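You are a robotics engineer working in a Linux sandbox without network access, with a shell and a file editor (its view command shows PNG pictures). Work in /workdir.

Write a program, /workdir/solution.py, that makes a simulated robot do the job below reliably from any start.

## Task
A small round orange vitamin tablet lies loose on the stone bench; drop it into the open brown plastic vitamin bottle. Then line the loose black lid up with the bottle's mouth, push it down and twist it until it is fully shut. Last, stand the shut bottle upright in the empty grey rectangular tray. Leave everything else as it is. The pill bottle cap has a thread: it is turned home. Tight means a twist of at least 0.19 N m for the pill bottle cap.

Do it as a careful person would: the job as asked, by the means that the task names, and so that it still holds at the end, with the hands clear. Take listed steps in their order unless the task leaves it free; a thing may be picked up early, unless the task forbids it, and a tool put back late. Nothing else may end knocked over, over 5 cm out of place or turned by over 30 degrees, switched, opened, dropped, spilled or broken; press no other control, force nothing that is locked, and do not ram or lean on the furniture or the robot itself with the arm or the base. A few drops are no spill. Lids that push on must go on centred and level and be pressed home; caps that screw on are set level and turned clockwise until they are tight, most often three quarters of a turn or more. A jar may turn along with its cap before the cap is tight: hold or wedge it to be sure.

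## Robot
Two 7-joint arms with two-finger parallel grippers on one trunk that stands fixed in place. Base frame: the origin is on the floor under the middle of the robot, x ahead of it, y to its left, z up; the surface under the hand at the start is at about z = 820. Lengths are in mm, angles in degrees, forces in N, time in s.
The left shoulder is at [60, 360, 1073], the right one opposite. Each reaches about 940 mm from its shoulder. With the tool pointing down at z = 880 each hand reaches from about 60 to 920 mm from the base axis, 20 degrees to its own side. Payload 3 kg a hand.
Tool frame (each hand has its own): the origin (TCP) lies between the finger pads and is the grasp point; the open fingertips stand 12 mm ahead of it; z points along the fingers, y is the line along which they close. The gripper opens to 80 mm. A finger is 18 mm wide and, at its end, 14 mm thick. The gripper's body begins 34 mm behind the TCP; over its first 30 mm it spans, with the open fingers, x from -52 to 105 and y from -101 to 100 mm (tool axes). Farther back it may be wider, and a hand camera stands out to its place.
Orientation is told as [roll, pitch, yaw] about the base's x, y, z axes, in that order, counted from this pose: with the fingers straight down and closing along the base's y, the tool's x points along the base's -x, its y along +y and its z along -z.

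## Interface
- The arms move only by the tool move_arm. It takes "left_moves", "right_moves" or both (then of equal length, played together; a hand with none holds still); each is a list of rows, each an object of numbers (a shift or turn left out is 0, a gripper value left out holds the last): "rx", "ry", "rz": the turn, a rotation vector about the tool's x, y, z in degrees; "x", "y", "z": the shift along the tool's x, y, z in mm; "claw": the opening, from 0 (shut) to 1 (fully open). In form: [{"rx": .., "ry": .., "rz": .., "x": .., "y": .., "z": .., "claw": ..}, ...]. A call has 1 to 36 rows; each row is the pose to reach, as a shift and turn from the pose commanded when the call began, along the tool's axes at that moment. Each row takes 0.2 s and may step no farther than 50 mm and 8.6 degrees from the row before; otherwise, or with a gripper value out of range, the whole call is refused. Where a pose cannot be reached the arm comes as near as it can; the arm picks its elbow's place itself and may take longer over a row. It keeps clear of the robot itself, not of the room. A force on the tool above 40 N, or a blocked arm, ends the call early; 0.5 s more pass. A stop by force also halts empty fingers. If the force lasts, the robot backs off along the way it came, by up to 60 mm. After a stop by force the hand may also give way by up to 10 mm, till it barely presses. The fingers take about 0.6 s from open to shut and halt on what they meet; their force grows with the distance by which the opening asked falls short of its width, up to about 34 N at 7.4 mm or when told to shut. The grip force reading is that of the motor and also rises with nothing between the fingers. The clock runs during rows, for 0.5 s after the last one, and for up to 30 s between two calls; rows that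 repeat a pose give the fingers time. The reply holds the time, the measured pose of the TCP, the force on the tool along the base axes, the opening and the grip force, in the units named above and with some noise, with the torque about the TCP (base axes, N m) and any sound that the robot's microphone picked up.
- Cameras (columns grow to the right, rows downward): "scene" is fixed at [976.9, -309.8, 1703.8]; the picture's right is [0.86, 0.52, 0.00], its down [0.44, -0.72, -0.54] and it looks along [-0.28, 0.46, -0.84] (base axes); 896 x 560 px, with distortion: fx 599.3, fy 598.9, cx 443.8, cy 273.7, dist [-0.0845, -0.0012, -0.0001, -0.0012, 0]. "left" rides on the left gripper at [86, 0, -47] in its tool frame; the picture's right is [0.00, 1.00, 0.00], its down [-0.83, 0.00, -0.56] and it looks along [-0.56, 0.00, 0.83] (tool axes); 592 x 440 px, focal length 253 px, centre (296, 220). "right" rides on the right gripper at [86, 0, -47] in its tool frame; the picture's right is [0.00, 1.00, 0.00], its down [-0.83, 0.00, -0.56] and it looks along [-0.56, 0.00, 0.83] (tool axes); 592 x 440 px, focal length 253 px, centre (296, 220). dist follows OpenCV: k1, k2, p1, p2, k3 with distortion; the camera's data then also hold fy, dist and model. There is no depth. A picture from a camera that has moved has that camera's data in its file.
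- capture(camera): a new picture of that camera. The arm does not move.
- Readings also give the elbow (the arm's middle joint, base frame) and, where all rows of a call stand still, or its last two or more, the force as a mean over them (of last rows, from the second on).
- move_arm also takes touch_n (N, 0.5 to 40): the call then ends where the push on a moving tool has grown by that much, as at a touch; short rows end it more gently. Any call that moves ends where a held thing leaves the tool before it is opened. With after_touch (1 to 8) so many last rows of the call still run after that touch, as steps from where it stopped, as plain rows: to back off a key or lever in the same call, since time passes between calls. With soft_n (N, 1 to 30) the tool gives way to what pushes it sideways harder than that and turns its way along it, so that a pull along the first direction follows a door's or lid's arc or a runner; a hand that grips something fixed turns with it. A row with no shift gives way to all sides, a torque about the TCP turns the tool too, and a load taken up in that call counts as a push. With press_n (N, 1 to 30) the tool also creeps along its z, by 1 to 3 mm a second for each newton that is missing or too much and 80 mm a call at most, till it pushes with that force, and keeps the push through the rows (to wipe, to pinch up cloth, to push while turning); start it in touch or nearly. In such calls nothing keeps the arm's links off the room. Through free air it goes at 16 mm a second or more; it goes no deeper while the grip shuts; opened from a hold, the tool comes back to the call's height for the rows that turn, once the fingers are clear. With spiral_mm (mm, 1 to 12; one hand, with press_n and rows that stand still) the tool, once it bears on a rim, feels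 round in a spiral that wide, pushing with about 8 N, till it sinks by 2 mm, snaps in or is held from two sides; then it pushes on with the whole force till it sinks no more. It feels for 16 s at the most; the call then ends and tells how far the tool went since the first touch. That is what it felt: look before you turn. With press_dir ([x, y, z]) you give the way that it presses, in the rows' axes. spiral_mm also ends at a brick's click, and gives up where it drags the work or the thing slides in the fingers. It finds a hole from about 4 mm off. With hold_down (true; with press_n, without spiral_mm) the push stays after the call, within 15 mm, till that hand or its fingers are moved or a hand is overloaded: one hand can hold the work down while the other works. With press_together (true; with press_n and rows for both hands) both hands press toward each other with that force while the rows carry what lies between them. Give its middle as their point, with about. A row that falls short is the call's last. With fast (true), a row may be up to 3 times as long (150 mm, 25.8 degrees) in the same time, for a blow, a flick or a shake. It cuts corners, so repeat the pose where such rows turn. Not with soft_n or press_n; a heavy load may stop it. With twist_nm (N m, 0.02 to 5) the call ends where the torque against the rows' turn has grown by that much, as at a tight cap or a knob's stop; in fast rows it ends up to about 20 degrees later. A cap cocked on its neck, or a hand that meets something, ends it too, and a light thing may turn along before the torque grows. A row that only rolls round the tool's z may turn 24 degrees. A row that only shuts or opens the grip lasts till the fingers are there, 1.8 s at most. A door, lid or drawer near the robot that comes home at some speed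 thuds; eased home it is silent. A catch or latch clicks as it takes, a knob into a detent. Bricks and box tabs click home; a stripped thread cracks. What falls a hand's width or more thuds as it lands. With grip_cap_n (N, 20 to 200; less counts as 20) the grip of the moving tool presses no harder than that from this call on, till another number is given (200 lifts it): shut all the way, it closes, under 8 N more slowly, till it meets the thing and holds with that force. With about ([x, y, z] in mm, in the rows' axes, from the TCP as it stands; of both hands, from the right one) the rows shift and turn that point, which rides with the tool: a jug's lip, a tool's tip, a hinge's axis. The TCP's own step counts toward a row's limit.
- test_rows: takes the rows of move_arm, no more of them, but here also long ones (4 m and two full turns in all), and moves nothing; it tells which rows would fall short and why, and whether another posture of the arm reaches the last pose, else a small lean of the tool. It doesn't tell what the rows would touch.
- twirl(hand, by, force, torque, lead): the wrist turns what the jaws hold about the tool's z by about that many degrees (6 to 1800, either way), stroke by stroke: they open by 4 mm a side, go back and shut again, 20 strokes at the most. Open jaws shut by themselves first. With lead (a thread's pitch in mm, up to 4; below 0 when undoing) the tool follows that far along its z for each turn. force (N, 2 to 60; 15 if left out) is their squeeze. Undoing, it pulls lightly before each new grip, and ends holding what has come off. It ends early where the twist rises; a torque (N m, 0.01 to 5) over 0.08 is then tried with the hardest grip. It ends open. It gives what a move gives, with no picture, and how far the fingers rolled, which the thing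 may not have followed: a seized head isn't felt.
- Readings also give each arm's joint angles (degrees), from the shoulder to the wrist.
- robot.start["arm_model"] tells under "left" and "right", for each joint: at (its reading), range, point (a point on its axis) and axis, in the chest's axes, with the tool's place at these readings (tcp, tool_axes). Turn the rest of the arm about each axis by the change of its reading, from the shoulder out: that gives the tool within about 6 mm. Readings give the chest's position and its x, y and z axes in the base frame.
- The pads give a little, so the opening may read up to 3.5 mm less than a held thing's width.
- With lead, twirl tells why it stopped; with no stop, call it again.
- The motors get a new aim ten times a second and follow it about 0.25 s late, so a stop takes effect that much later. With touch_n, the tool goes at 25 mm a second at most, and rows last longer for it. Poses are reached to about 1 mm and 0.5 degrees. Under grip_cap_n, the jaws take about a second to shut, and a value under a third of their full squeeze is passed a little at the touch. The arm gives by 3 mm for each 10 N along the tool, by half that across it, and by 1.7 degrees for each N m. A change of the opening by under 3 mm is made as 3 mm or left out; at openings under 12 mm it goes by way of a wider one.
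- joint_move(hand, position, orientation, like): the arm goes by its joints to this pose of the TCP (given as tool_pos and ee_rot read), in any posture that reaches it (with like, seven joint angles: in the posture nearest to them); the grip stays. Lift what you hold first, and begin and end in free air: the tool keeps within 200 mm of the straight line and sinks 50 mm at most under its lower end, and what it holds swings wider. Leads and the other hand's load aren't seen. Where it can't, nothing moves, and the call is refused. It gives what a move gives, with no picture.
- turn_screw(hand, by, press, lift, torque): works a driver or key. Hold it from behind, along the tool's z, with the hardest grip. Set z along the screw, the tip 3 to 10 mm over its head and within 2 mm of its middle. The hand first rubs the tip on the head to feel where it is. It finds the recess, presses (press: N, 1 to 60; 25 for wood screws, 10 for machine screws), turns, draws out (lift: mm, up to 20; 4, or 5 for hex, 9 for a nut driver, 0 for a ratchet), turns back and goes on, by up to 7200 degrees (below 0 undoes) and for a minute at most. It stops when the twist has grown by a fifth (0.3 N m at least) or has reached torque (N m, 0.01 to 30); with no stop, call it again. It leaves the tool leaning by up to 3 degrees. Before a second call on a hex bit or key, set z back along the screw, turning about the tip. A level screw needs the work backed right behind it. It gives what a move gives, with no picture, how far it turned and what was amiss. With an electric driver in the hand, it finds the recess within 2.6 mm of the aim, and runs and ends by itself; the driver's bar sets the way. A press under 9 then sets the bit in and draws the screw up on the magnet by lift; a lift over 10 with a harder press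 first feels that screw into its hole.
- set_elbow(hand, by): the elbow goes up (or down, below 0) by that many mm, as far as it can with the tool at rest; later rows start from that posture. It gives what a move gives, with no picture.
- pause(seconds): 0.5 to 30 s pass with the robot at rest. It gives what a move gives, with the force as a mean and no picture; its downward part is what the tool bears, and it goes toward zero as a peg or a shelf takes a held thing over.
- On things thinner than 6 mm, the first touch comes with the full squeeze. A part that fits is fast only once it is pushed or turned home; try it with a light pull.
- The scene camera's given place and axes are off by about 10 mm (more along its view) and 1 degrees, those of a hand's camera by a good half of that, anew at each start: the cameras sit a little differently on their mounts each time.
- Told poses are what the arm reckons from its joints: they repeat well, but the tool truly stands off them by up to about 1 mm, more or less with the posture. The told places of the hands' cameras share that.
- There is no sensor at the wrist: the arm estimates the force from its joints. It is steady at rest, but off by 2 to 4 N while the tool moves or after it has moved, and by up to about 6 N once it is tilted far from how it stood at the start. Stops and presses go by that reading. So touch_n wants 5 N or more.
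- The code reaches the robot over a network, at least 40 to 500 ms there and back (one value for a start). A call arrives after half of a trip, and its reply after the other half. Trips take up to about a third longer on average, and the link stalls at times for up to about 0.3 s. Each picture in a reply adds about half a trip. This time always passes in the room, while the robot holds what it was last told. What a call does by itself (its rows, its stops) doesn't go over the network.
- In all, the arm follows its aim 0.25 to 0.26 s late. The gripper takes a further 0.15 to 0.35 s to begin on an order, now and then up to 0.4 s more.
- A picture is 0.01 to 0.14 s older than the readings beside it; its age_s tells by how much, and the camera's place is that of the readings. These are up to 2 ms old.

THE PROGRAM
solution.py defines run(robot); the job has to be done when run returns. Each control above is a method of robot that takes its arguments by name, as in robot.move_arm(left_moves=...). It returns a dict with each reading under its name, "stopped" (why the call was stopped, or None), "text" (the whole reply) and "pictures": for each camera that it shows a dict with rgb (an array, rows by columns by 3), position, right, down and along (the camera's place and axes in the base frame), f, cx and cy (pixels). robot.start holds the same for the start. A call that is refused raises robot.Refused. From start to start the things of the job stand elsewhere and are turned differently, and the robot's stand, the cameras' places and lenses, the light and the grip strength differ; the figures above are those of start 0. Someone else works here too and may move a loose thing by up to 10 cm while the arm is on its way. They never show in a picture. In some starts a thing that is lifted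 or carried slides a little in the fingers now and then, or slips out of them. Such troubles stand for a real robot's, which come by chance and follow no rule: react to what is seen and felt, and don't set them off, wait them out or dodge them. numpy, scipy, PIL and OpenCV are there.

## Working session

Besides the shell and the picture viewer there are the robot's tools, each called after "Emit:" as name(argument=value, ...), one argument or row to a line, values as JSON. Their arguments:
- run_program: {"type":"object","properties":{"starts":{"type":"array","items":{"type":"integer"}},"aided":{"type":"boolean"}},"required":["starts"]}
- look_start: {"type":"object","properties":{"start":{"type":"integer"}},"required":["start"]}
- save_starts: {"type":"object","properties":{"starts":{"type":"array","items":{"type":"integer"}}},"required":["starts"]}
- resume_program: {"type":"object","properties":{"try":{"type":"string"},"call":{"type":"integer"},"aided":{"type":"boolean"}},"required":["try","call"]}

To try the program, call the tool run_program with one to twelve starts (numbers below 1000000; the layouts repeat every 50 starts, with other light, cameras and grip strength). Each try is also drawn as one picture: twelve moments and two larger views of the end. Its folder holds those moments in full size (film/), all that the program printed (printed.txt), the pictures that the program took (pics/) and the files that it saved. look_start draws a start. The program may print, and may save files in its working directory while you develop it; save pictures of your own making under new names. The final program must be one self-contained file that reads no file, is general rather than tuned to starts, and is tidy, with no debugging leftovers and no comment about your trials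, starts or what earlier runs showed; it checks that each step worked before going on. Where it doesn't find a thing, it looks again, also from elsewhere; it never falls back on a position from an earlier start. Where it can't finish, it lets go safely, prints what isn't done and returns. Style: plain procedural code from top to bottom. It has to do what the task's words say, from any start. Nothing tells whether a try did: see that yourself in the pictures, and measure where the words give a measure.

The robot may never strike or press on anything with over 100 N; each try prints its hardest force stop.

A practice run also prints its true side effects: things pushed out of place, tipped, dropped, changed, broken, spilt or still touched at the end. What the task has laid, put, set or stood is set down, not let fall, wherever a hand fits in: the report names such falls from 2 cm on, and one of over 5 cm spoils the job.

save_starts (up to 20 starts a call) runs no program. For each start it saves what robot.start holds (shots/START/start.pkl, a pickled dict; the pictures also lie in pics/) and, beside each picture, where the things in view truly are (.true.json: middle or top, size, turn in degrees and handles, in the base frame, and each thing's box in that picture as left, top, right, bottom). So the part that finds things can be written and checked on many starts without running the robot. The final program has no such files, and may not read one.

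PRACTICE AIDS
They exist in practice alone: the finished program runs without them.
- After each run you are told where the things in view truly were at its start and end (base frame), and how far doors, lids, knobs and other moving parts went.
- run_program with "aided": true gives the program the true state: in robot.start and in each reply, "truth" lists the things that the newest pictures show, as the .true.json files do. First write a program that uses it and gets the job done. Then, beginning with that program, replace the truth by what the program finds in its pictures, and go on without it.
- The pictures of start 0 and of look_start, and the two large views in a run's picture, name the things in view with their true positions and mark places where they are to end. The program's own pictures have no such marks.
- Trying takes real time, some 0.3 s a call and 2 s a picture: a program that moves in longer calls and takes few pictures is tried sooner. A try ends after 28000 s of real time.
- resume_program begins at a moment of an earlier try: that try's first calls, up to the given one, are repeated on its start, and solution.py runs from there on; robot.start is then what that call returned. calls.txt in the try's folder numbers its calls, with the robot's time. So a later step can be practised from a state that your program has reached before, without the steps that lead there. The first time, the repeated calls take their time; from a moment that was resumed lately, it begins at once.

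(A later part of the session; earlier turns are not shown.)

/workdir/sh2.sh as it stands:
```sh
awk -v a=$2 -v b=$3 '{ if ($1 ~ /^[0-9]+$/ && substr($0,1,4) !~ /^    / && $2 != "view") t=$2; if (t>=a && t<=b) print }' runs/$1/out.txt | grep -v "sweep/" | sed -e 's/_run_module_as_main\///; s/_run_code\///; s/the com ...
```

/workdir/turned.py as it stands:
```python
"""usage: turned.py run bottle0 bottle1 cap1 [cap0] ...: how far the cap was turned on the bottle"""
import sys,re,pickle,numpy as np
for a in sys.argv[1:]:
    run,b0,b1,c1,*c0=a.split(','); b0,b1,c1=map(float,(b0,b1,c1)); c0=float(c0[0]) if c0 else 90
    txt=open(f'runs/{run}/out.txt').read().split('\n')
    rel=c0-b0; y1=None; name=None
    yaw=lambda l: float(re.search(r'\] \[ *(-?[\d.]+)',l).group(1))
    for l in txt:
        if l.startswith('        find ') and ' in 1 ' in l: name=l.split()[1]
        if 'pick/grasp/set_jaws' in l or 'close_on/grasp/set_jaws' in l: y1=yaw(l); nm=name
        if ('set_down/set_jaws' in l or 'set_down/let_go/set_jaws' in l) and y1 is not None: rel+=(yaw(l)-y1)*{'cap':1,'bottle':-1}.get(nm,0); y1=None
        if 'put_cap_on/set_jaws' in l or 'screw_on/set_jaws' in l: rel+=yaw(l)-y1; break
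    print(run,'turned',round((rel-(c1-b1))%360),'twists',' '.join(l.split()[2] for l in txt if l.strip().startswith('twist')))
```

Emit:
run_program(
  starts=[97,147,170,171,172,173,174,175,176,177,178,179],
)

```text
start 97: the program ran to its end; ended at 514 s after 323 calls; force stops 0; side effects: none; picture: runs/048_start97/film.png
truly, at the start (base frame, mm): chewable tablet middle [694.0, -188.0, 823.0], turned -114.0 degrees; pill bottle middle [775.0, -198.0, 860.0], turned -136.0 degrees; unit2 drawer3 in tray top [718.0, 152.0, 824.0], turned -102.0 degrees; drawer tray middle [718.0, 152.0, 837.0], turned -102.0 degrees; pill bottle cap middle [730.0, -70.0, 828.0], turned 90.0 degrees
truly, at the end (base frame, mm): pill bottle middle [719.0, 153.0, 864.0], turned 73.0 degrees; unit2 drawer3 in tray top [718.0, 152.0, 824.0], turned -102.0 degrees; pill bottle cap middle [719.0, 153.0, 899.0], turned -69.0 degrees; drawer tray middle [718.0, 152.0, 837.0], turned -102.0 degrees
truly, parts that move: hand care drawer slides from 0 (shut) to 390 (open) mm: 0 at the start, 0 to 0 on the way, 0 at the end; lipstick drawer slides from 0 (shut) to 390 (open) mm: 0 at the start, 0 to 0 on the way, 0 at the end; wax heat dial turns from 0 (shut) to 160 (open) degrees: 0 at the start, 0 to 0 on the way, 0 at the end; steamer switch turns from -10 (shut) to 10 (open) degrees: -10 at the start, -10 to -10 on the way, -10 at the end; foot care drawer slides from 0 (shut) to 390 (open) mm: 0 at the start, 0 to 0 on the way, 0 at the end; wax warmer lid turns from 0 (shut) to 105 (open) degrees: -0 at the start, -0 to -0 on the way, -0 at the end; ultrasonic start button slides from 0 (shut) to 3 (open) mm: -0 at the start, -0 to -0 on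 the way, -0 at the end
54 ['stopped in row 6 (right hand): the held thing left the tool; the commanded pose is now the measured one']
54 Setback: the bottle slipped out of the fingers
121 Setback: the fingertips met no bottle
199 Setback: the fingertips met no bottle
461 The cap is tight: the twist reads 0.59 N m.
514 The shut bottle stands in the tray with the tablet in it.

start 147: the program ran to its end; ended at 288 s after 201 calls; force stops 0; side effects: none; picture: runs/048_start147/film.png
truly, at the start (base frame, mm): chewable tablet middle [694.0, -188.0, 823.0], turned -114.0 degrees; pill bottle middle [775.0, -198.0, 860.0], turned -136.0 degrees; unit2 drawer3 in tray top [718.0, 152.0, 824.0], turned -102.0 degrees; drawer tray middle [718.0, 152.0, 837.0], turned -102.0 degrees; pill bottle cap middle [730.0, -70.0, 828.0], turned 90.0 degrees
truly, at the end (base frame, mm): pill bottle middle [719.0, 151.0, 864.0], turned 162.0 degrees; unit2 drawer3 in tray top [718.0, 152.0, 824.0], turned -102.0 degrees; pill bottle cap middle [719.0, 151.0, 899.0], turned -107.0 degrees; drawer tray middle [718.0, 152.0, 837.0], turned -102.0 degrees
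truly, parts that move: hand care drawer slides from 0 (shut) to 390 (open) mm: 0 at the start, 0 to 0 on the way, 0 at the end; lipstick drawer slides from 0 (shut) to 390 (open) mm: 0 at the start, 0 to 0 on the way, 0 at the end; wax heat dial turns from 0 (shut) to 160 (open) degrees: 0 at the start, 0 to 0 on the way, 0 at the end; steamer switch turns from -10 (shut) to 10 (open) degrees: -10 at the start, -10 to -10 on the way, -10 at the end; wax warmer lid turns from 0 (shut) to 105 (open) degrees: -0 at the start, -0 to -0 on the way, -0 at the end; ultrasonic start button slides from 0 (shut) to 3 (open) mm: -0 at the start, -0 to -0 on the way, -0 at the end; foot care drawer slides from 0 (shut) to 390 (open) mm: 0 at the start, 0 to 0 on the way, 0 at the end
236 The cap is tight: the twist reads 0.65 N m.
288 The shut bottle stands in the tray with the tablet in it.

start 170: the program ran to its end; ended at 246 s after 147 calls; force stops 0; side effects: none; picture: runs/048_start170/film.png
truly, at the start (base frame, mm): chewable tablet middle [699.0, -292.0, 823.0], turned -92.0 degrees; pill bottle middle [799.0, -12.0, 860.0], turned 51.0 degrees; unit2 drawer3 in tray top [711.0, 475.0, 824.0], turned -43.0 degrees; serum bottle dropper middle [960.0, -310.0, 893.0], turned -100.0 degrees
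truly, at the end (base frame, mm): pill bottle middle [712.0, 475.0, 864.0], turned 31.0 degrees; unit2 drawer3 in tray top [711.0, 475.0, 824.0], turned -43.0 degrees; pill bottle cap middle [712.0, 475.0, 899.0], turned -105.0 degrees; drawer tray middle [711.0, 475.0, 837.0], turned -43.0 degrees
truly, parts that move: face care drawer slides from 0 (shut) to 390 (open) mm: 0 at the start, 0 to 0 on the way, 0 at the end; cosmetics fridge door turns from 0 (shut) to 110 (open) degrees: 0 at the start, 0 to 0 on the way, 0 at the end; hand care drawer slides from 0 (shut) to 390 (open) mm: 0 at the start, 0 to 0 on the way, 0 at the end; wax heat dial turns from 0 (shut) to 160 (open) degrees: 0 at the start, 0 to 0 on the way, 0 at the end; steamer switch turns from -10 (shut) to 10 (open) degrees: -10 at the start, -10 to -10 on the way, -10 at the end; steamer lid turns from 0 (shut) to 105 (open) degrees: -0 at the start, -0 to -0 on the way, -0 at the end; foot care drawer slides from 0 (shut) to 390 (open) mm: 0 at the start, 0 to 0 on the way, 0 at the end; mask drawer slides from 0 (shut) to 390 (open) mm: 0 at the start, 0 to 0 on the way, 0 at the end
186 The cap is tight: the twist reads 0.58 N m.
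246 The shut bottle stands in the tray with the tablet in it.

start 171: the program ran to its end; ended at 410 s after 241 calls; force stops 0; side effects: none; picture: runs/048_start171/film.png
truly, at the start (base frame, mm): chewable tablet middle [676.0, -222.0, 823.0], turned 77.0 degrees; pill bottle middle [785.0, -218.0, 860.0], turned 34.0 degrees; unit2 drawer3 in tray top [717.0, 327.0, 824.0], turned 12.0 degrees; pill bottle cap middle [680.0, 30.0, 828.0], turned 90.0 degrees
truly, at the end (base frame, mm): pill bottle middle [717.0, 326.0, 864.0], turned 12.0 degrees; unit2 drawer3 in tray top [717.0, 327.0, 824.0], turned 12.0 degrees; pill bottle cap middle [717.0, 326.0, 899.0], turned -81.0 degrees; drawer tray middle [717.0, 327.0, 837.0], turned 12.0 degrees
truly, parts that move: face care drawer slides from 0 (shut) to 390 (open) mm: 0 at the start, 0 to 0 on the way, 0 at the end; cosmetics fridge door turns from 0 (shut) to 110 (open) degrees: 0 at the start, 0 to 0 on the way, 0 at the end; hand care drawer slides from 0 (shut) to 390 (open) mm: 0 at the start, 0 to 0 on the way, 0 at the end; steamer switch turns from -10 (shut) to 10 (open) degrees: -10 at the start, -10 to -10 on the way, -10 at the end; lipstick drawer slides from 0 (shut) to 390 (open) mm: 0 at the start, 0 to 0 on the way, 0 at the end; ultrasonic start button slides from 0 (shut) to 3 (open) mm: -0 at the start, -0 to -0 on the way, -0 at the end; steamer lid turns from 0 (shut) to 105 (open) degrees: -0 at the start, -0 to -0 on the way, -0 at the end; wax heat dial turns from 0 (shut) to 160 (open) degrees: 0 at the start, 0 to 0 on the way, 0 at the end
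60 Setback: the bottle slipped out of the fingers
147 ['heard: thud', 'stopped in row 4 (right hand): the held thing left the tool; the commanded pose is now the measured one']
147 Setback: the tablet slipped out of the fingers
345 The cap is tight: the twist reads 0.61 N m.
410 The shut bottle stands in the tray with the tablet in it.

start 172: the program ran to its end; ended at 321 s after 173 calls; force stops 0; side effects: none; picture: runs/048_start172/film.png
truly, at the start (base frame, mm): chewable tablet middle [651.0, -294.0, 823.0], turned 164.0 degrees; pill bottle middle [586.0, 116.0, 860.0], turned -30.0 degrees; unit2 drawer3 in tray top [689.0, 462.0, 824.0], turned 54.0 degrees; pill bottle cap middle [680.0, 130.0, 828.0], turned 90.0 degrees; drawer tray middle [689.0, 462.0, 837.0], turned 54.0 degrees
truly, at the end (base frame, mm): pill bottle middle [690.0, 460.0, 864.0], turned -108.0 degrees; unit2 drawer3 in tray top [689.0, 462.0, 824.0], turned 54.0 degrees; pill bottle cap middle [690.0, 460.0, 899.0], turned -139.0 degrees; drawer tray middle [689.0, 462.0, 837.0], turned 54.0 degrees
truly, parts that move: cosmetics fridge door turns from 0 (shut) to 110 (open) degrees: 0 at the start, 0 to 0 on the way, 0 at the end; face care drawer slides from 0 (shut) to 390 (open) mm: 0 at the start, 0 to 0 on the way, 0 at the end; ultrasonic start button slides from 0 (shut) to 3 (open) mm: -0 at the start, -0 to -0 on the way, -0 at the end; hand care drawer slides from 0 (shut) to 390 (open) mm: 0 at the start, 0 to 0 on the way, 0 at the end; wax heat dial turns from 0 (shut) to 160 (open) degrees: 0 at the start, 0 to 0 on the way, 0 at the end; steamer switch turns from -10 (shut) to 10 (open) degrees: -10 at the start, -10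 to -10 on the way, -10 at the end; foot care drawer slides from 0 (shut) to 390 (open) mm: 0 at the start, 0 to 0 on the way, 0 at the end; mask drawer slides from 0 (shut) to 390 (open) mm: 0 at the start, 0 to 0 on the way, 0 at the end
248 The cap is tight: the twist reads 0.55 N m.
320 The shut bottle stands in the tray with the tablet in it.

start 173: the program ran to its end; ended at 315 s after 193 calls; force stops 0; side effects: none; picture: runs/048_start173/film.png
truly, at the start (base frame, mm): chewable tablet middle [601.0, -375.0, 823.0], turned 147.0 degrees; pill bottle middle [812.0, -73.0, 860.0], turned -137.0 degrees; unit2 drawer3 in tray top [644.0, 344.0, 824.0], turned -100.0 degrees; pill bottle cap middle [680.0, 30.0, 828.0], turned 90.0 degrees; drawer tray middle [644.0, 344.0, 837.0], turned -100.0 degrees
truly, at the end (base frame, mm): pill bottle middle [642.0, 345.0, 864.0], turned -166.0 degrees; unit2 drawer3 in tray top [644.0, 344.0, 824.0], turned -100.0 degrees; pill bottle cap middle [642.0, 345.0, 899.0], turned -110.0 degrees; drawer tray middle [644.0, 344.0, 837.0], turned -100.0 degrees
truly, parts that move: face care drawer slides from 0 (shut) to 390 (open) mm: 0 at the start, 0 to 0 on the way, 0 at the end; cosmetics fridge door turns from 0 (shut) to 110 (open) degrees: 0 at the start, 0 to 0 on the way, 0 at the end; hand care drawer slides from 0 (shut) to 390 (open) mm: 0 at the start, 0 to 0 on the way, 0 at the end; steamer switch turns from -10 (shut) to 10 (open) degrees: -10 at the start, -10 to -10 on the way, -10 at the end; lipstick drawer slides from 0 (shut) to 390 (open) mm: 0 at the start, 0 to 0 on the way, 0 at the end; ultrasonic start button slides from 0 (shut) to 3 (open) mm: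 -0 at the start, -0 to -0 on the way, -0 at the end; wax heat dial turns from 0 (shut) to 160 (open) degrees: 0 at the start, 0 to 0 on the way, 0 at the end; steamer lid turns from 0 (shut) to 105 (open) degrees: -0 at the start, -0 to -0 on the way, -0 at the end
194 The cap is tight: the twist reads 0.62 N m.
232 ['stopped in row 6 (left hand): the held thing left the tool; the commanded pose is now the measured one']
232 Setback: the bottle slipped out of the fingers
315 The shut bottle stands in the tray with the tablet in it.

start 174: the program ran to its end; ended at 245 s after 149 calls; force stops 0; side effects: none; picture: runs/048_start174/film.png
truly, at the start (base frame, mm): chewable tablet middle [579.0, -248.0, 823.0], turned 16.0 degrees; pill bottle middle [608.0, -135.0, 860.0], turned 96.0 degrees; unit2 drawer3 in tray top [655.0, 432.0, 824.0], turned 54.0 degrees; pill bottle cap middle [680.0, 30.0, 828.0], turned 90.0 degrees; drawer tray middle [655.0, 432.0, 837.0], turned 54.0 degrees; ring middle [888.0, 309.0, 828.0], turned 90.0 degrees; bangle middle [912.0, 252.0, 831.0], turned 90.0 degrees; trinket dish middle [910.0, 280.0, 829.0], turned 94.0 degrees; wax spatula middle [910.0, 140.0, 821.0], turned 93.0 degrees
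truly, at the end (base frame, mm): pill bottle middle [655.0, 432.0, 864.0], turned 72.0 degrees; unit2 drawer3 in tray top [655.0, 432.0, 824.0], turned 54.0 degrees; pill bottle cap middle [655.0, 432.0, 899.0], turned -109.0 degrees; drawer tray middle [655.0, 432.0, 837.0], turned 54.0 degrees
truly, parts that move: face care drawer slides from 0 (shut) to 390 (open) mm: 0 at the start, 0 to 0 on the way, 0 at the end; cosmetics fridge door turns from 0 (shut) to 110 (open) degrees: 0 at the start, 0 to 0 on the way, 0 at the end; hand care drawer slides from 0 (shut) to 390 (open) mm: 0 at the start, 0 to 0 on the way, 0 at the end; steamer switch turns from -10 (shut) to 10 (open) degrees: -10 at the start, -10 to -10 on the way, -10 at the end; lipstick drawer slides from 0 (shut) to 390 (open) mm: 0 at the start, 0 to 0 on the way, 0 at the end; ultrasonic start button slides from 0 (shut) to 3 (open) mm: -0 at the start, -0 to -0 on the way, -0 at the end; wax heat dial turns from 0 (shut) to 160 (open) degrees: 0 at the start, 0 to 0 on the way, 0 at the end; foot care drawer slides from 0 (shut) to 390 (open) mm: 0 at the start, 0 to 0 on the way, 0 at the end
181 The cap is tight: the twist reads 0.66 N m.
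245 The shut bottle stands in the tray with the tablet in it.

start 175: the program ran to its end; ended at 399 s after 250 calls; force stops 0; side effects: none; picture: runs/048_start175/film.png
truly, at the start (base frame, mm): chewable tablet middle [627.0, -245.0, 823.0], turned -19.0 degrees; pill bottle middle [806.0, -103.0, 860.0], turned -20.0 degrees; unit2 drawer3 in tray top [696.0, 383.0, 824.0], turned 137.0 degrees; pill bottle cap middle [730.0, 80.0, 828.0], turned 90.0 degrees; drawer tray middle [696.0, 383.0, 837.0], turned 137.0 degrees
truly, at the end (base frame, mm): pill bottle middle [695.0, 383.0, 864.0], turned -126.0 degrees; unit2 drawer3 in tray top [696.0, 383.0, 824.0], turned 137.0 degrees; pill bottle cap middle [695.0, 383.0, 899.0], turned 179.0 degrees; drawer tray middle [696.0, 383.0, 837.0], turned 137.0 degrees
truly, parts that move: face care drawer slides from 0 (shut) to 390 (open) mm: 0 at the start, 0 to 0 on the way, 0 at the end; cosmetics fridge door turns from 0 (shut) to 110 (open) degrees: 0 at the start, 0 to 0 on the way, 0 at the end; lipstick drawer slides from 0 (shut) to 390 (open) mm: 0 at the start, 0 to 0 on the way, 0 at the end; hand care drawer slides from 0 (shut) to 390 (open) mm: 0 at the start, 0 to 0 on the way, 0 at the end; steamer switch turns from -10 (shut) to 10 (open) degrees: -10 at the start, -10 to -10 on the way, -10 at the end; wax heat dial turns from 0 (shut) to 160 (open) degrees: 0 at the start, 0 to 0 on the way, 0 at the end; steamer lid turns from 0 (shut) to 105 (open) degrees: -0 at the start, -0 to -0 on the way, -0 at the end; ultrasonic start button slides from 0 (shut) to 3 (open) mm: -0 at the start, -0 to -0 on the way, -0 at the end
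230 ['stopped in row 2 (left hand): the held thing left the tool; the commanded pose is now the measured one']
230 Setback: the left hand was stopped: stopped in row 2 (left hand): the held thing left the tool; the commanded pose is now the measured one
338 The cap is tight: the twist reads 0.56 N m.
399 The shut bottle stands in the tray with the tablet in it.

start 176: the program ran to its end; ended at 270 s after 163 calls; force stops 0; side effects: none; picture: runs/048_start176/film.png
truly, at the start (base frame, mm): chewable tablet middle [586.0, -424.0, 823.0], turned 69.0 degrees; pill bottle middle [580.0, 74.0, 860.0], turned -49.0 degrees; unit2 drawer3 in tray top [703.0, 308.0, 824.0], turned 111.0 degrees; drawer tray middle [703.0, 308.0, 837.0], turned 111.0 degrees; pill bottle cap middle [680.0, 80.0, 828.0], turned 90.0 degrees
truly, at the end (base frame, mm): pill bottle middle [705.0, 307.0, 864.0], turned -75.0 degrees; unit2 drawer3 in tray top [703.0, 308.0, 824.0], turned 111.0 degrees; pill bottle cap middle [705.0, 307.0, 899.0], turned -88.0 degrees; drawer tray middle [703.0, 308.0, 837.0], turned 111.0 degrees
truly, parts that move: cosmetics fridge door turns from 0 (shut) to 110 (open) degrees: 0 at the start, 0 to 0 on the way, 0 at the end; face care drawer slides from 0 (shut) to 390 (open) mm: 0 at the start, 0 to 0 on the way, 0 at the end; steamer switch turns from -10 (shut) to 10 (open) degrees: -10 at the start, -10 to -10 on the way, -10 at the end; lipstick drawer slides from 0 (shut) to 390 (open) mm: 0 at the start, 0 to 0 on the way, 0 at the end; hand care drawer slides from 0 (shut) to 390 (open) mm: 0 at the start, 0 to 0 on the way, 0 at the end; ultrasonic start button slides from 0 (shut) to 3 (open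) mm: -0 at the start, -0 to -0 on the way, -0 at the end; wax heat dial turns from 0 (shut) to 160 (open) degrees: 0 at the start, 0 to 0 on the way, 0 at the end; mask drawer slides from 0 (shut) to 390 (open) mm: 0 at the start, 0 to 0 on the way, 0 at the end
210 The cap is tight: the twist reads 0.60 N m.
270 The shut bottle stands in the tray with the tablet in it.

start 177: the program ran to its end; ended at 242 s after 148 calls; force stops 0; side effects: none; picture: runs/048_start177/film.png
truly, at the start (base frame, mm): chewable tablet middle [709.0, -60.0, 823.0], turned 163.0 degrees; pill bottle middle [624.0, -187.0, 860.0], turned -164.0 degrees; unit2 drawer3 in tray top [669.0, 306.0, 824.0], turned -137.0 degrees; drawer tray middle [669.0, 306.0, 837.0], turned -137.0 degrees; pill bottle cap middle [680.0, 30.0, 828.0], turned 90.0 degrees; ring middle [888.0, 309.0, 828.0], turned 90.0 degrees; bangle middle [912.0, 252.0, 831.0], turned 90.0 degrees; trinket dish middle [910.0, 280.0, 829.0], turned 94.0 degrees; wax spatula middle [910.0, 140.0, 821.0], turned 93.0 degrees; ring middle [923.0, 319.0, 828.0], turned 90.0 degrees; wax pot middle [910.0, 50.0, 856.0], turned -90.0 degrees
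truly, at the end (base frame, mm): pill bottle middle [671.0, 306.0, 864.0], turned 172.0 degrees; unit2 drawer3 in tray top [669.0, 306.0, 824.0], turned -137.0 degrees; pill bottle cap middle [671.0, 306.0, 899.0], turned -112.0 degrees; drawer tray middle [669.0, 306.0, 837.0], turned -137.0 degrees
truly, parts that move: face care drawer slides from 0 (shut) to 390 (open) mm: 0 at the start, 0 to 0 on the way, 0 at the end; cosmetics fridge door turns from 0 (shut) to 110 (open) degrees: 0 at the start, 0 to 0 on the way, 0 at the end; hand care drawer slides from 0 (shut) to 390 (open) mm: 0 at the start, 0 to 0 on the way, 0 at the end; steamer switch turns from -10 (shut) to 10 (open) degrees: -10 at the start, -10 to -10 on the way, -10 at the end; lipstick drawer slides from 0 (shut) to 390 (open) mm: 0 at the start, 0 to 0 on the way, 0 at the end; ultrasonic start button slides from 0 (shut) to 3 (open) mm: -0 at the start, -0 to -0 on the way, -0 at the end; wax heat dial turns from 0 (shut) to 160 (open) degrees: 0 at the start, 0 to 0 on the way, 0 at the end
179 The cap is tight: the twist reads 0.67 N m.
242 The shut bottle stands in the tray with the tablet in it.

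start 178: the program ran to its end; ended at 290 s after 156 calls; force stops 0; side effects: none; picture: runs/048_start178/film.png
truly, at the start (base frame, mm): chewable tablet middle [735.0, -260.0, 823.0], turned 136.0 degrees; pill bottle middle [714.0, -337.0, 860.0], turned 36.0 degrees; unit2 drawer3 in tray top [694.0, 299.0, 824.0], turned -49.0 degrees; pill bottle cap middle [680.0, 30.0, 828.0], turned 90.0 degrees; drawer tray middle [694.0, 299.0, 837.0], turned -49.0 degrees
truly, at the end (base frame, mm): pill bottle middle [696.0, 300.0, 864.0], turned 14.0 degrees; unit2 drawer3 in tray top [694.0, 299.0, 824.0], turned -50.0 degrees; pill bottle cap middle [696.0, 300.0, 899.0], turned -108.0 degrees; drawer tray middle [694.0, 299.0, 837.0], turned -50.0 degrees
truly, parts that move: face care drawer slides from 0 (shut) to 390 (open) mm: 0 at the start, 0 to 0 on the way, 0 at the end; cosmetics fridge door turns from 0 (shut) to 110 (open) degrees: 0 at the start, 0 to 0 on the way, 0 at the end; hand care drawer slides from 0 (shut) to 390 (open) mm: 0 at the start, 0 to 0 on the way, 0 at the end; steamer switch turns from -10 (shut) to 10 (open) degrees: -10 at the start, -10 to -10 on the way, -10 at the end; lipstick drawer slides from 0 (shut) to 390 (open) mm: 0 at the start, 0 to 0 on the way, 0 at the end; ultrasonic start button slides from 0 (shut) to 3 (open) mm: -0 at the start, -0 to -0 on the way, -0 at the end; wax heat dial turns from 0 (shut) to 160 (open) degrees: 0 at the start, 0 to 0 on the way, 0 at the end
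220 The cap is tight: the twist reads 0.82 N m.
290 The shut bottle stands in the tray with the tablet in it.

start 179: the program ran to its end; ended at 301 s after 194 calls; force stops 0; side effects: none; picture: runs/048_start179/film.png
truly, at the start (base frame, mm): chewable tablet middle [718.0, -134.0, 823.0], turned -140.0 degrees; pill bottle middle [659.0, 51.0, 860.0], turned 32.0 degrees; unit2 drawer3 in tray top [736.0, 388.0, 824.0], turned 179.0 degrees; pill bottle cap middle [730.0, 80.0, 828.0], turned 90.0 degrees; drawer tray middle [736.0, 388.0, 837.0], turned 179.0 degrees
truly, at the end (base frame, mm): pill bottle middle [736.0, 387.0, 864.0], turned 14.0 degrees; unit2 drawer3 in tray top [736.0, 388.0, 824.0], turned 179.0 degrees; pill bottle cap middle [736.0, 387.0, 899.0], turned -86.0 degrees; drawer tray middle [736.0, 388.0, 837.0], turned 179.0 degrees
truly, parts that move: face care drawer slides from 0 (shut) to 390 (open) mm: 0 at the start, 0 to 0 on the way, 0 at the end; cosmetics fridge door turns from 0 (shut) to 110 (open) degrees: 0 at the start, 0 to 0 on the way, 0 at the end; lipstick drawer slides from 0 (shut) to 390 (open) mm: 0 at the start, 0 to 0 on the way, 0 at the end; hand care drawer slides from 0 (shut) to 390 (open) mm: 0 at the start, 0 to 0 on the way, 0 at the end; foot care drawer slides from 0 (shut) to 390 (open) mm: 0 at the start, 0 to 0 on the way, 0 at the end; wax heat dial turns from 0 (shut) to 160 (open) degrees: 0 at the start, 0 to 0 on the way, 0 at the end; steamer switch turns from -10 (shut) to 10 (open) degrees: -10 at the start, -10 to -10 on the way, -10 at the end; ultrasonic start button slides from 0 (shut) to 3 (open) mm: -0 at the start, -0 to -0 on the way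, -0 at the end
188 The cap is tight: the twist reads 0.72 N m.
224 ['stopped in row 4 (left hand): the held thing left the tool; the commanded pose is now the measured one']
224 Setback: the bottle slipped out of the fingers
301 The shut bottle stands in the tray with the tablet in it.
```

```bash
cd /workdir && python3 turned.py 048_start147,-136,162,-107 048_start170,51,31,-105 048_start171,34,12,-81 048_start172,-30,-108,-139 048_start173,-137,-166,-110 048_start174,96,72,-109 048_start175,-20,-126,179 048_start176,-49,-75,-88 048_start177,-164,172,-112 048_start178,36,14,-108 048_start179,32,14,-86 | cut -c1-30; sh sh2.sh 048_start97 48 56; sh sh2.sh 048_start97 90 125 | grep -v "^            " ; sh sh2.sh 048_start97 180 330 | grep -v "^            " | grep -v view
```

```text
048_start147 turned 276 twists
048_start170 turned 272 twists
048_start171 turned 267 twists
048_start172 turned 268 twists
048_start173 turned 270 twists
048_start174 turned 270 twists
048_start175 turned 272 twists
048_start176 turned 270 twists
048_start177 turned 269 twists
048_start178 turned 271 twists
048_start179 turned 274 twists
 29   48.8 shift/pick/close_on r [774.0, -197.1, 877.9] [21.  0.] w64.0 g0.1 q[10 45  4 80 -4 55 -6] 
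 30   50.6 close_on/grasp/set_jaws r [774.0, -197.2, 877.9] [21.  0.] w42.0 g18.6 q[10 45  4 80 -4 55 -6] 
 31   52.0 shift/carry_low/carry r [773.9, -197.0, 903.1] [21.  0.] w42.0 g18.2 q[10 43  4 80 -4 57 -7] 
 32   53.8 shift/carry_low/carry r [755.1, -70.2, 902.7] [21.  0.] w21.4 g0.0 q[19 48  5 71 -5 61  4] ['stopped in row 6 (right hand): the held thing left the tool; 
>>> Setback: the bottle slipped out of the fingers
 33   55.4 free_hands/withdraw/set_jaws r [755.0, -70.3, 902.6] [21.  0.] w46.4 g0.1 q[19 48  5 71 -5 61  4] 
 57 view 21 right
        find tray in 10 -> [716. 152. 168.]
        find bottle in 10 -> [841.3 -76.8 455.4]
        find cap in 10 -> [706.9 -64.8]
        find tablet in 10 -> [ 693.3 -187.5]
 58   96.0 roll_nearer/home_in/travel r [811.3, -76.0, 999.8] [20. 16.] w64.0 g0.1 q[16 43  6 70 -5 52  3] 
 59   97.2 roll_nearer/home_in/travel r [812.1, -75.7, 949.1] [20. 16.] w64.0 g0.2 q[17 46  6 72 -6 46  3] 
 60 view 22 right
        find bottle in 1 -> [841.2 -76.1 454.5]
 61   99.0 roll_nearer/home_in/travel r [824.3, -69.2, 897.3] [20. 16.] w64.0 g0.0 q[17 54  5 67 -6 44  4] 
 62 view 23 right
        find bottle in 1 -> [841.1 -76.1 454.2]
 63  100.8 tip_up/roll_nearer r [824.4, -69.5, 897.3] [20. 24.] w64.0 g0.1 q[17 50  5 76 -7 30  4] 
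 64  102.8 tip_up/roll_nearer/roll_bottle r [856.3, -84.3, 891.3] [20. 24.] w2.5 g0.1 q[15 57  6 66 -6 34  2] 
 65  105.8 tip_up/roll_nearer/roll_bottle r [857.1, -84.1, 875.2] [20. 24.] w2.4 g0.1 q[15 58  6 65 -6 32  2] ["stopped in row 12 (right hand): the force on the tool changed b
 66  106.8 tip_up/roll_nearer/roll_bottle r [857.6, -84.1, 874.7] [20. 24.] w2.4 g0.0 q[15 58  6 65 -6 32  2] 
 67  110.0 tip_up/roll_nearer/roll_bottle r [813.6, -87.3, 875.4] [20. 24.] w2.5 g0.2 q[16 49  5 82 -7 25  4] 
 68  111.6 tip_up/roll_nearer/roll_bottle r [813.4, -87.2, 887.9] [20. 24.] w2.5 g0.0 q[16 48  5 82 -7 26  4] 
 69  112.8 roll_nearer/home_in/travel r [810.8, -74.6, 949.7] [20. 16.] w64.3 g0.1 q[17 46  6 72 -6 46  3] 
 70 view 24 right
        find bottle in 1 -> [844.7 -75.6 454.3]
 71  114.5 roll_nearer/home_in/travel r [829.8, -69.4, 897.7] [20. 16.] w64.3 g0.0 q[17 55  6 65 -6 45  3] 
 72 view 25 right
        find bottle in 1 -> [844.8 -75.8 454.1]
 73  116.3 tip_up/roll_nearer r [829.9, -69.8, 897.8] [20. 24.] w64.3 g0.1 q[17 51  5 74 -7 30  4] 
 74  117.9 tip_up/roll_nearer/roll_bottle r [859.0, -83.5, 889.5] [20. 24.] w2.4 g0.0 q[15 58  6 64 -6 35  1] 
 75  120.9 tip_up/roll_nearer/roll_bottle r [860.7, -83.7, 874.2] [20. 24.] w2.4 g0.0 q[15 59  6 63 -6 33  1] 
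>>> Setback: the fingertips met no bottle
 76  123.5 free_hands/withdraw/set_jaws r [860.6, -83.6, 875.4] [20. 24.] w27.3 g0.0 q[15 59  6 63 -6 33  1] 
 77  124.9 free_hands/withdraw/back_off r [842.8, -90.1, 911.3] [20. 24.] w27.4 g0.1 q[15 51  6 73 -6 32  2] 
112  181.3 tip_up/roll_nearer/roll_bottle r [814.1, -85.1, 889.5] [-9. 28.] w2.5 g0.0 q[ 27  48  -8  81 -18  28  46] 
113  182.7 roll_nearer/home_in/travel r [814.3, -85.4, 1000.8] [-9. 28.] w2.5 g0.0 q[ 27  39  -6  80 -17  38  43] 
114  184.7 roll_nearer/home_in/travel r [811.3, -68.3, 999.4] [21. 16.] w63.9 g0.1 q[15 44  9 68 -8 52  4] 
115  185.8 roll_nearer/home_in/travel r [811.6, -69.5, 949.5] [21. 16.] w63.9 g0.1 q[15 47  8 71 -8 47  4] 
        find bottle in 1 -> [821.7 -72.8 818.7]
117  187.9 roll_nearer/home_in/travel r [810.9, -68.8, 999.9] [21. 16.] w63.9 g0.1 q[15 44  9 69 -8 52  4] 
118  189.7 roll_nearer/home_in/travel r [796.7, -58.1, 999.4] [-9. 12.] w63.9 g0.0 q[23 45  1 64 -8 60 36] 
119  190.8 roll_nearer/home_in/travel r [797.3, -57.6, 952.3] [-9. 12.] w63.9 g0.1 q[23 48  1 66 -8 56 36] 
        find bottle in 1 -> [821.8 -73.3 818.8]
121  192.7 roll_nearer/home_in/travel r [808.4, -59.5, 898.3] [-9. 12.] w63.9 g0.1 q[23 54  0 63 -8 52 37] 
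        find bottle in 1 -> [821.8 -73.4 818.8]
123  194.5 tip_up/roll_nearer r [808.2, -59.2, 898.5] [-9. 20.] w63.9 g0.1 q[ 26  50  -3  73 -13  41  41] 
124  196.1 tip_up/roll_nearer/roll_bottle r [838.1, -82.7, 889.5] [-9. 20.] w1.3 g0.0 q[ 23  56  -3  64 -11  43  38] 
125  199.1 tip_up/roll_nearer/roll_bottle r [839.3, -82.2, 869.6] [-9. 20.] w1.3 g0.2 q[ 23  58  -3  63 -12  42  38] 
>>> Setback: the fingertips met no bottle
126  200.4 free_hands/withdraw/set_jaws r [839.4, -82.2, 869.5] [-9. 20.] w26.4 g0.1 q[ 23  58  -3  63 -12  42  38] 
127  201.8 free_hands/withdraw/back_off r [823.4, -79.4, 911.9] [-9. 20.] w26.4 g0.1 q[ 24  51  -3  70 -12  42  38] 
128  203.0 free_hands/withdraw r [823.2, -79.4, 972.0] [-9. 20.] w26.4 g0.0 q[ 24  46  -2  69 -11  48  37] 
129  204.0 free_hands/park/travel r [823.5, -79.7, 999.8] [-9. 20.] w26.4 g0.1 q[ 23  45  -2  67 -11  51  36] 
130  207.2 free_hands/park/travel r [479.6, -380.0, 1119.3] [0. 0.] w79.6 g0.1 q[  7 -25  -9 136  -4  68   0] 
        find tray in 10 -> [716. 152. 168.]
        find bottle in 10 -> [801.8 -76.8  98.8]
        find cap in 10 -> [706.9 -64.8]
        find tablet in 10 -> [ 693.3 -187.5]
152  243.5 tip_up/home_in/travel r [802.7, -91.6, 998.6] [99. 14.] w63.8 g0.0 q[  7  54  19  50  -1  76 -80] 
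153  244.7 tip_up/home_in/travel r [804.2, -91.9, 951.9] [99. 14.] w63.8 g0.0 q[  7  55  19  54  -2  70 -81] 
        find bottle in 1 -> [800.4 -75.5 458.9]
155  246.5 tip_up/home_in/travel r [800.6, -76.7, 898.0] [99. 14.] w63.8 g0.0 q[  8  59  18  56  -2  64 -81] 
        find bottle in 1 -> [800.6 -76.  458.7]
157  250.2 tip_up/close_on r [799.1, -64.6, 841.8] [99. 14.] w63.8 g0.0 q[  9  64  18  54  -2  60 -81] 
158  252.5 close_on/grasp/set_jaws r [799.1, -64.5, 841.8] [99. 14.] w42.3 g16.7 q[  9  64  18  54  -2  60 -81] 
159  255.0 tip_up r [798.9, -64.3, 887.2] [99. 14.] w42.3 g16.6 q[  9  60  18  55  -2  64 -80] 
160  256.8 tip_up r [734.3, -128.7, 888.0] [118.   0.] w42.3 g16.4 q[  6  42  16  86 -13  54 -92] 
161  258.1 tip_up r [735.1, -128.6, 886.9] [118.  14.] w42.3 g16.4 q[  -1   45   23   83   -3   57 -101] 
162  260.4 tip_up/set_down/carry r [735.0, -128.9, 850.2] [118.  14.] w42.3 g16.2 q[  -1   48   22   83   -3   54 -101] 
163  262.5 tip_up/set_down/carry r [735.0, -128.5, 841.9] [118.  14.] w42.3 g16.8 q[  -1   49   22   83   -4   53 -101] ["stopped in row 8 (right hand): the force on the tool 
164  263.7 set_down/let_go/set_jaws r [735.0, -128.5, 841.9] [118.  14.] w52.4 g0.0 q[  -1   49   22   83   -4   53 -101] 
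165  265.1 tip_up/set_down/let_go r [734.9, -128.5, 836.9] [118.  14.] w52.4 g0.1 q[   0   49   22   83   -4   53 -101] 
166  266.3 set_down/let_go/set_jaws r [734.9, -128.6, 836.9] [118.  14.] w64.3 g0.0 q[   0   49   22   83   -4   53 -101] 
167  267.6 set_down/withdraw/back_off r [739.7, -138.3, 880.5] [118.  14.] w64.3 g0.0 q[  -2   46   22   82   -3   57 -101] 
168  268.8 tip_up/set_down/withdraw r [739.2, -138.1, 940.7] [118.  14.] w64.3 g0.0 q[  -2   42   24   80   -2   64 -101] 
169  270.0 home_in/park/travel r [739.5, -138.0, 1000.0] [118.  14.] w64.3 g0.0 q[  -3   38   24   78   -1   69 -100] 
170  274.2 home_in/park/travel r [480.2, -380.9, 1119.6] [-0. -0.] w80.0 g0.2 q[-17 -25  13 136   6  68  -8] 
171  277.9 tip_up/home_in/travel l [719.1, -95.0, 1000.3] [-62.  20.] w64.0 g0.1 q[ 22  43  16  73  -1  48 -29] 
172  279.1 tip_up/home_in/travel l [718.7, -95.6, 946.9] [-62.  20.] w64.0 g0.1 q[ 22  46  15  76  -1  42 -30] 
        find bottle in 1 -> [ 738.1 -140.8  117.4]
174  281.1 tip_up/home_in/travel l [723.3, -112.4, 896.8] [-63.  20.] w64.0 g0.0 q[ 24  53  15  70  -2  40 -30] 
        find bottle in 1 -> [ 738.  -140.8  477.7]
176  282.6 tip_up/close_on l [725.9, -116.4, 874.4] [-62.  24.] w64.0 g0.0 q[ 23  55  16  72  -1  33 -31] 
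177  284.9 tip_up/close_on l [732.0, -131.6, 841.8] [-62.  24.] w64.0 g0.0 q[ 25  62  15  65  -2  34 -31] 
178  287.1 close_on/grasp/set_jaws l [732.2, -131.3, 842.0] [-62.  24.] w41.2 g16.6 q[ 25  61  15  65  -2  33 -31] 
179  288.7 tip_up l [732.5, -131.4, 887.2] [-63.  24.] w41.2 g16.5 q[ 24  57  16  66  -2  37 -31] 
180  293.2 tip_up l [671.0, -141.7, 885.9] [61. -0.] w41.2 g16.0 q[ 46  61 -13  52  12  68  96] 
181  295.6 tip_up l [671.5, -140.9, 886.7] [ 61. -61.] w41.2 g16.5 q[19 66 17 54 49 73 67] 
182  296.8 tip_up/set_down/carry l [671.1, -141.5, 881.2] [ 61. -61.] w41.2 g16.4 q[19 67 17 53 48 73 67] 
183  299.2 tip_up/set_down/carry l [670.7, -142.0, 872.2] [ 61. -61.] w41.2 g16.3 q[19 68 17 53 48 72 66] ["stopped in row 9 (left hand): the force on the tool changed by as m
184  300.6 set_down/let_go/set_jaws l [670.8, -142.0, 872.3] [ 61. -61.] w51.3 g0.0 q[19 68 17 53 48 72 66] 
185  302.0 tip_up/set_down/let_go l [671.0, -141.8, 867.3] [ 61. -61.] w51.3 g0.1 q[19 68 17 53 48 72 66] 
186  303.1 set_down/let_go/set_jaws l [671.0, -141.7, 867.3] [ 61. -61.] w64.3 g0.0 q[19 68 17 53 48 72 66] 
187  304.7 set_down/withdraw/back_off l [700.8, -88.9, 901.5] [ 61. -61.] w64.3 g0.0 q[15 66 16 51 47 78 67] 
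188  305.9 tip_up/set_down/withdraw l [700.1, -88.5, 961.7] [ 61. -61.] w64.3 g0.1 q[14 60 16 54 47 80 70] 
189  308.9 tip_up/set_down/withdraw l [700.7, -88.3, 1009.9] [36. -0.] w64.3 g0.1 q[ 28  54  15  46 -12  82  74] 
190  313.3 home_in/park/travel l [477.0, 378.8, 1119.5] [0. 0.] w80.0 g0.1 q[ -3 -25   0 137   0  68  -2] 
191  314.2 home_in/park/travel l [480.2, 380.5, 1120.5] [0. 0.] w80.0 g0.1 q[ -3 -24   0 136   0  68  -3] 
192  317.0 pick/home_in/travel r [671.3, -139.7, 1000.0] [25.  0.] w64.0 g0.0 q[ -2  23  25 100 -11  59   2] 
193  317.9 pick/home_in/travel r [671.7, -141.2, 990.2] [25.  0.] w64.0 g0.1 q[ -2  24  25 101 -11  58   2] 
        find bottle in 1 -> [ 671.8 -139. ]
195  319.4 pick/home_in/travel r [671.6, -139.4, 935.5] [25.  0.] w64.0 g0.1 q[ -1  28  23 103 -14  52   4] 
        find bottle in 1 -> [ 672.2 -138.8]
197  322.8 shift/pick/close_on r [672.1, -138.4, 878.4] [25.  0.] w64.0 g0.1 q[  1  33  21 104 -16  46   5] 
198  325.0 close_on/grasp/set_jaws r [672.4, -138.4, 878.4] [25. -0.] w42.0 g16.6 q[  1  33  21 103 -16  47   5] 
199  326.4 shift/carry_low/carry r [672.0, -138.5, 903.5] [25. -0.] w42.0 g16.6 q[  0  31  22 103 -15  49   4] 
200  328.8 shift/carry_low/carry r [739.3, 25.7, 903.2] [25. -0.] w41.4 g14.6 q[ 18  58  21  56 -19  69  12] 
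```

```bash
cd /workdir && sh sh2.sh 048_start175 140 236 200| grep -v "^            " | grep -v "view" | awk '/twist_home l/ && !/stopped/ {next} {print}' | tr -s ' ' | awk '/^ twist/ {printf "%s ", $3; next} {print}' | tail -40
```

```text
 86 142.8 put_cap_on/screw_on l [740.4, -21.6, 904.8] [171. -0.] w36.5 g20.8 q[ 13 59 30 57 -27 70 -149] 
 87 144.1 put_cap_on/screw_on/unload l [739.2, -20.5, 904.9] [-189. 0.] w36.5 g20.4 q[ 13 59 30 57 -27 70 -150] 
 88 145.3 screw_on/let_go/set_jaws l [739.1, -20.7, 903.8] [-189. 0.] w46.5 g0.0 q[ 13 59 30 57 -27 70 -150] 
 89 146.7 put_cap_on/screw_on/let_go l [738.9, -20.3, 898.2] [-189. 0.] w46.5 g0.0 q[ 13 59 30 57 -27 70 -149] 
 90 148.0 screw_on/let_go/set_jaws l [738.9, -20.3, 898.3] [-189. 0.] w64.5 g0.0 q[ 13 59 30 57 -27 70 -149] 
 91 149.4 put_cap_on/screw_on/back_off l [738.9, -20.7, 949.4] [-189. 0.] w64.5 g0.1 q[ 13 56 31 55 -26 75 -150] 
 find bottle in 1 -> [739.4 -20.7]
 93 151.0 tighten_cap/travel l [738.9, -20.2, 1000.0] [-189. 0.] w64.5 g0.0 q[ 14 55 31 50 -25 81 -151] 
 94 154.9 tighten_cap/travel l [739.4, -20.2, 999.8] [-74. 0.] w64.5 g0.0 q[ 22 52 15 51 -12 78 -40] 
 95 155.9 tighten_cap/travel l [739.3, -21.0, 964.6] [-74. -0.] w64.5 g0.0 q[ 22 53 15 54 -12 74 -40] 
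 find bottle in 1 -> [739.5 -20.6]
 97 157.3 tighten_cap/travel l [739.1, -21.2, 1000.5] [-74. -0.] w64.5 g0.0 q[ 22 52 15 50 -12 79 -41] 
 98 159.1 tighten_cap/travel l [739.6, 109.9, 999.5] [-74. 0.] w64.5 g0.1 q[ 9 36 15 78 -9 67 -49] 
 99 162.1 tighten_cap/travel r [739.1, -107.3, 999.7] [-65. -15.] w80.0 g0.1 q[12 37 7 75 11 70 78] 
100 165.2 tighten_cap r [740.3, -108.2, 952.6] [-90. -75.] w80.0 g0.1 q[-14 46 27 90 67 64 53] 
101 167.0 tighten_cap r [738.7, -88.0, 887.5] [-90. -75.] w80.0 g0.0 q[-12 53 27 87 68 61 49] 
 find bottle in 1 -> [739.4 -22.1]
103 170.9 tighten_cap r [739.3, -22.4, 867.9] [-90. -75.] w80.0 g0.0 q[-6 58 28 82 69 56 50] 
104 173.0 tighten_cap/grasp/set_jaws r [739.4, -22.5, 868.0] [-90. -75.] w42.4 g20.5 q[-6 58 28 82 69 55 50] 
105 175.5 tighten_cap l [723.2, 38.3, 939.9] [-74. 60.] w64.5 g0.0 q[ -29 55 61 104 35 15 -101] 
106 179.1 tighten_cap l [738.7, -20.9, 904.2] [-74. 60.] w64.5 g0.1 q[-17 62 56 94 32 13 -99] 
107 181.0 twist_home/grasp/set_jaws l [739.5, -20.4, 904.4] [-74. 60.] w36.6 g21.4 q[-17 62 56 94 32 13 -99] 
0.16 0.17 0.12 0.24 0.4 0.46 0.37 0.34 0.28 0.37 0.38 0.52 120 194.9 tighten_cap/twist_home/set_jaws l [739.3, -21.1, 905.2] [-111. 60.] w63.6 g0.1 q[ -9 71 50 61 15 65 -103] 
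122 198.7 twist_home/grasp/set_jaws l [739.3, -20.3, 904.6] [-74. 60.] w36.3 g21.1 q[-18 62 57 94 32 13 -98] 
0.61 0.52 0.44 0.45 0.5 0.31 0.33 0.38 0.32 0.38 0.58 0.61 135 213.8 tighten_cap/twist_home/set_jaws l [740.5, -23.4, 905.0] [-109. 60.] w64.3 g0.0 q[ -9 71 50 63 15 62 -102] 
137 217.2 twist_home/grasp/set_jaws l [737.6, -17.8, 904.8] [-76. 60.] w36.3 g20.8 q[-18 62 56 94 30 16 -98] 
0.15 0.37 -0.03 0.21 0.32 0.3 0.15 0.29 0.35 0.07 148 229.8 tighten_cap/twist_home l [745.4, -8.9, 910.6] [-107. 60.] w0.0 g16.4 q[ -12 69 51 66 16 60 -102] ['stopped in row 2 (left hand): the held thing left the tool; 
>>> Setback: the left hand was stopped: stopped in row 2 (left hand): the held thing left the tool; 
149 231.2 free_hands/withdraw/set_jaws l [745.4, -8.9, 910.5] [-107. 60.] w25.0 g0.0 q[ -12 69 51 66 16 60 -102] 
150 232.8 free_hands/withdraw/back_off l [762.9, 49.5, 945.5] [-107. 60.] w25.0 g0.1 q[ -16 67 51 65 16 67 -101] 
151 234.1 free_hands/withdraw l [762.5, 49.0, 1005.7] [-107. 60.] w25.0 g0.0 q[-17 62 52 64 16 70 -98] 
```

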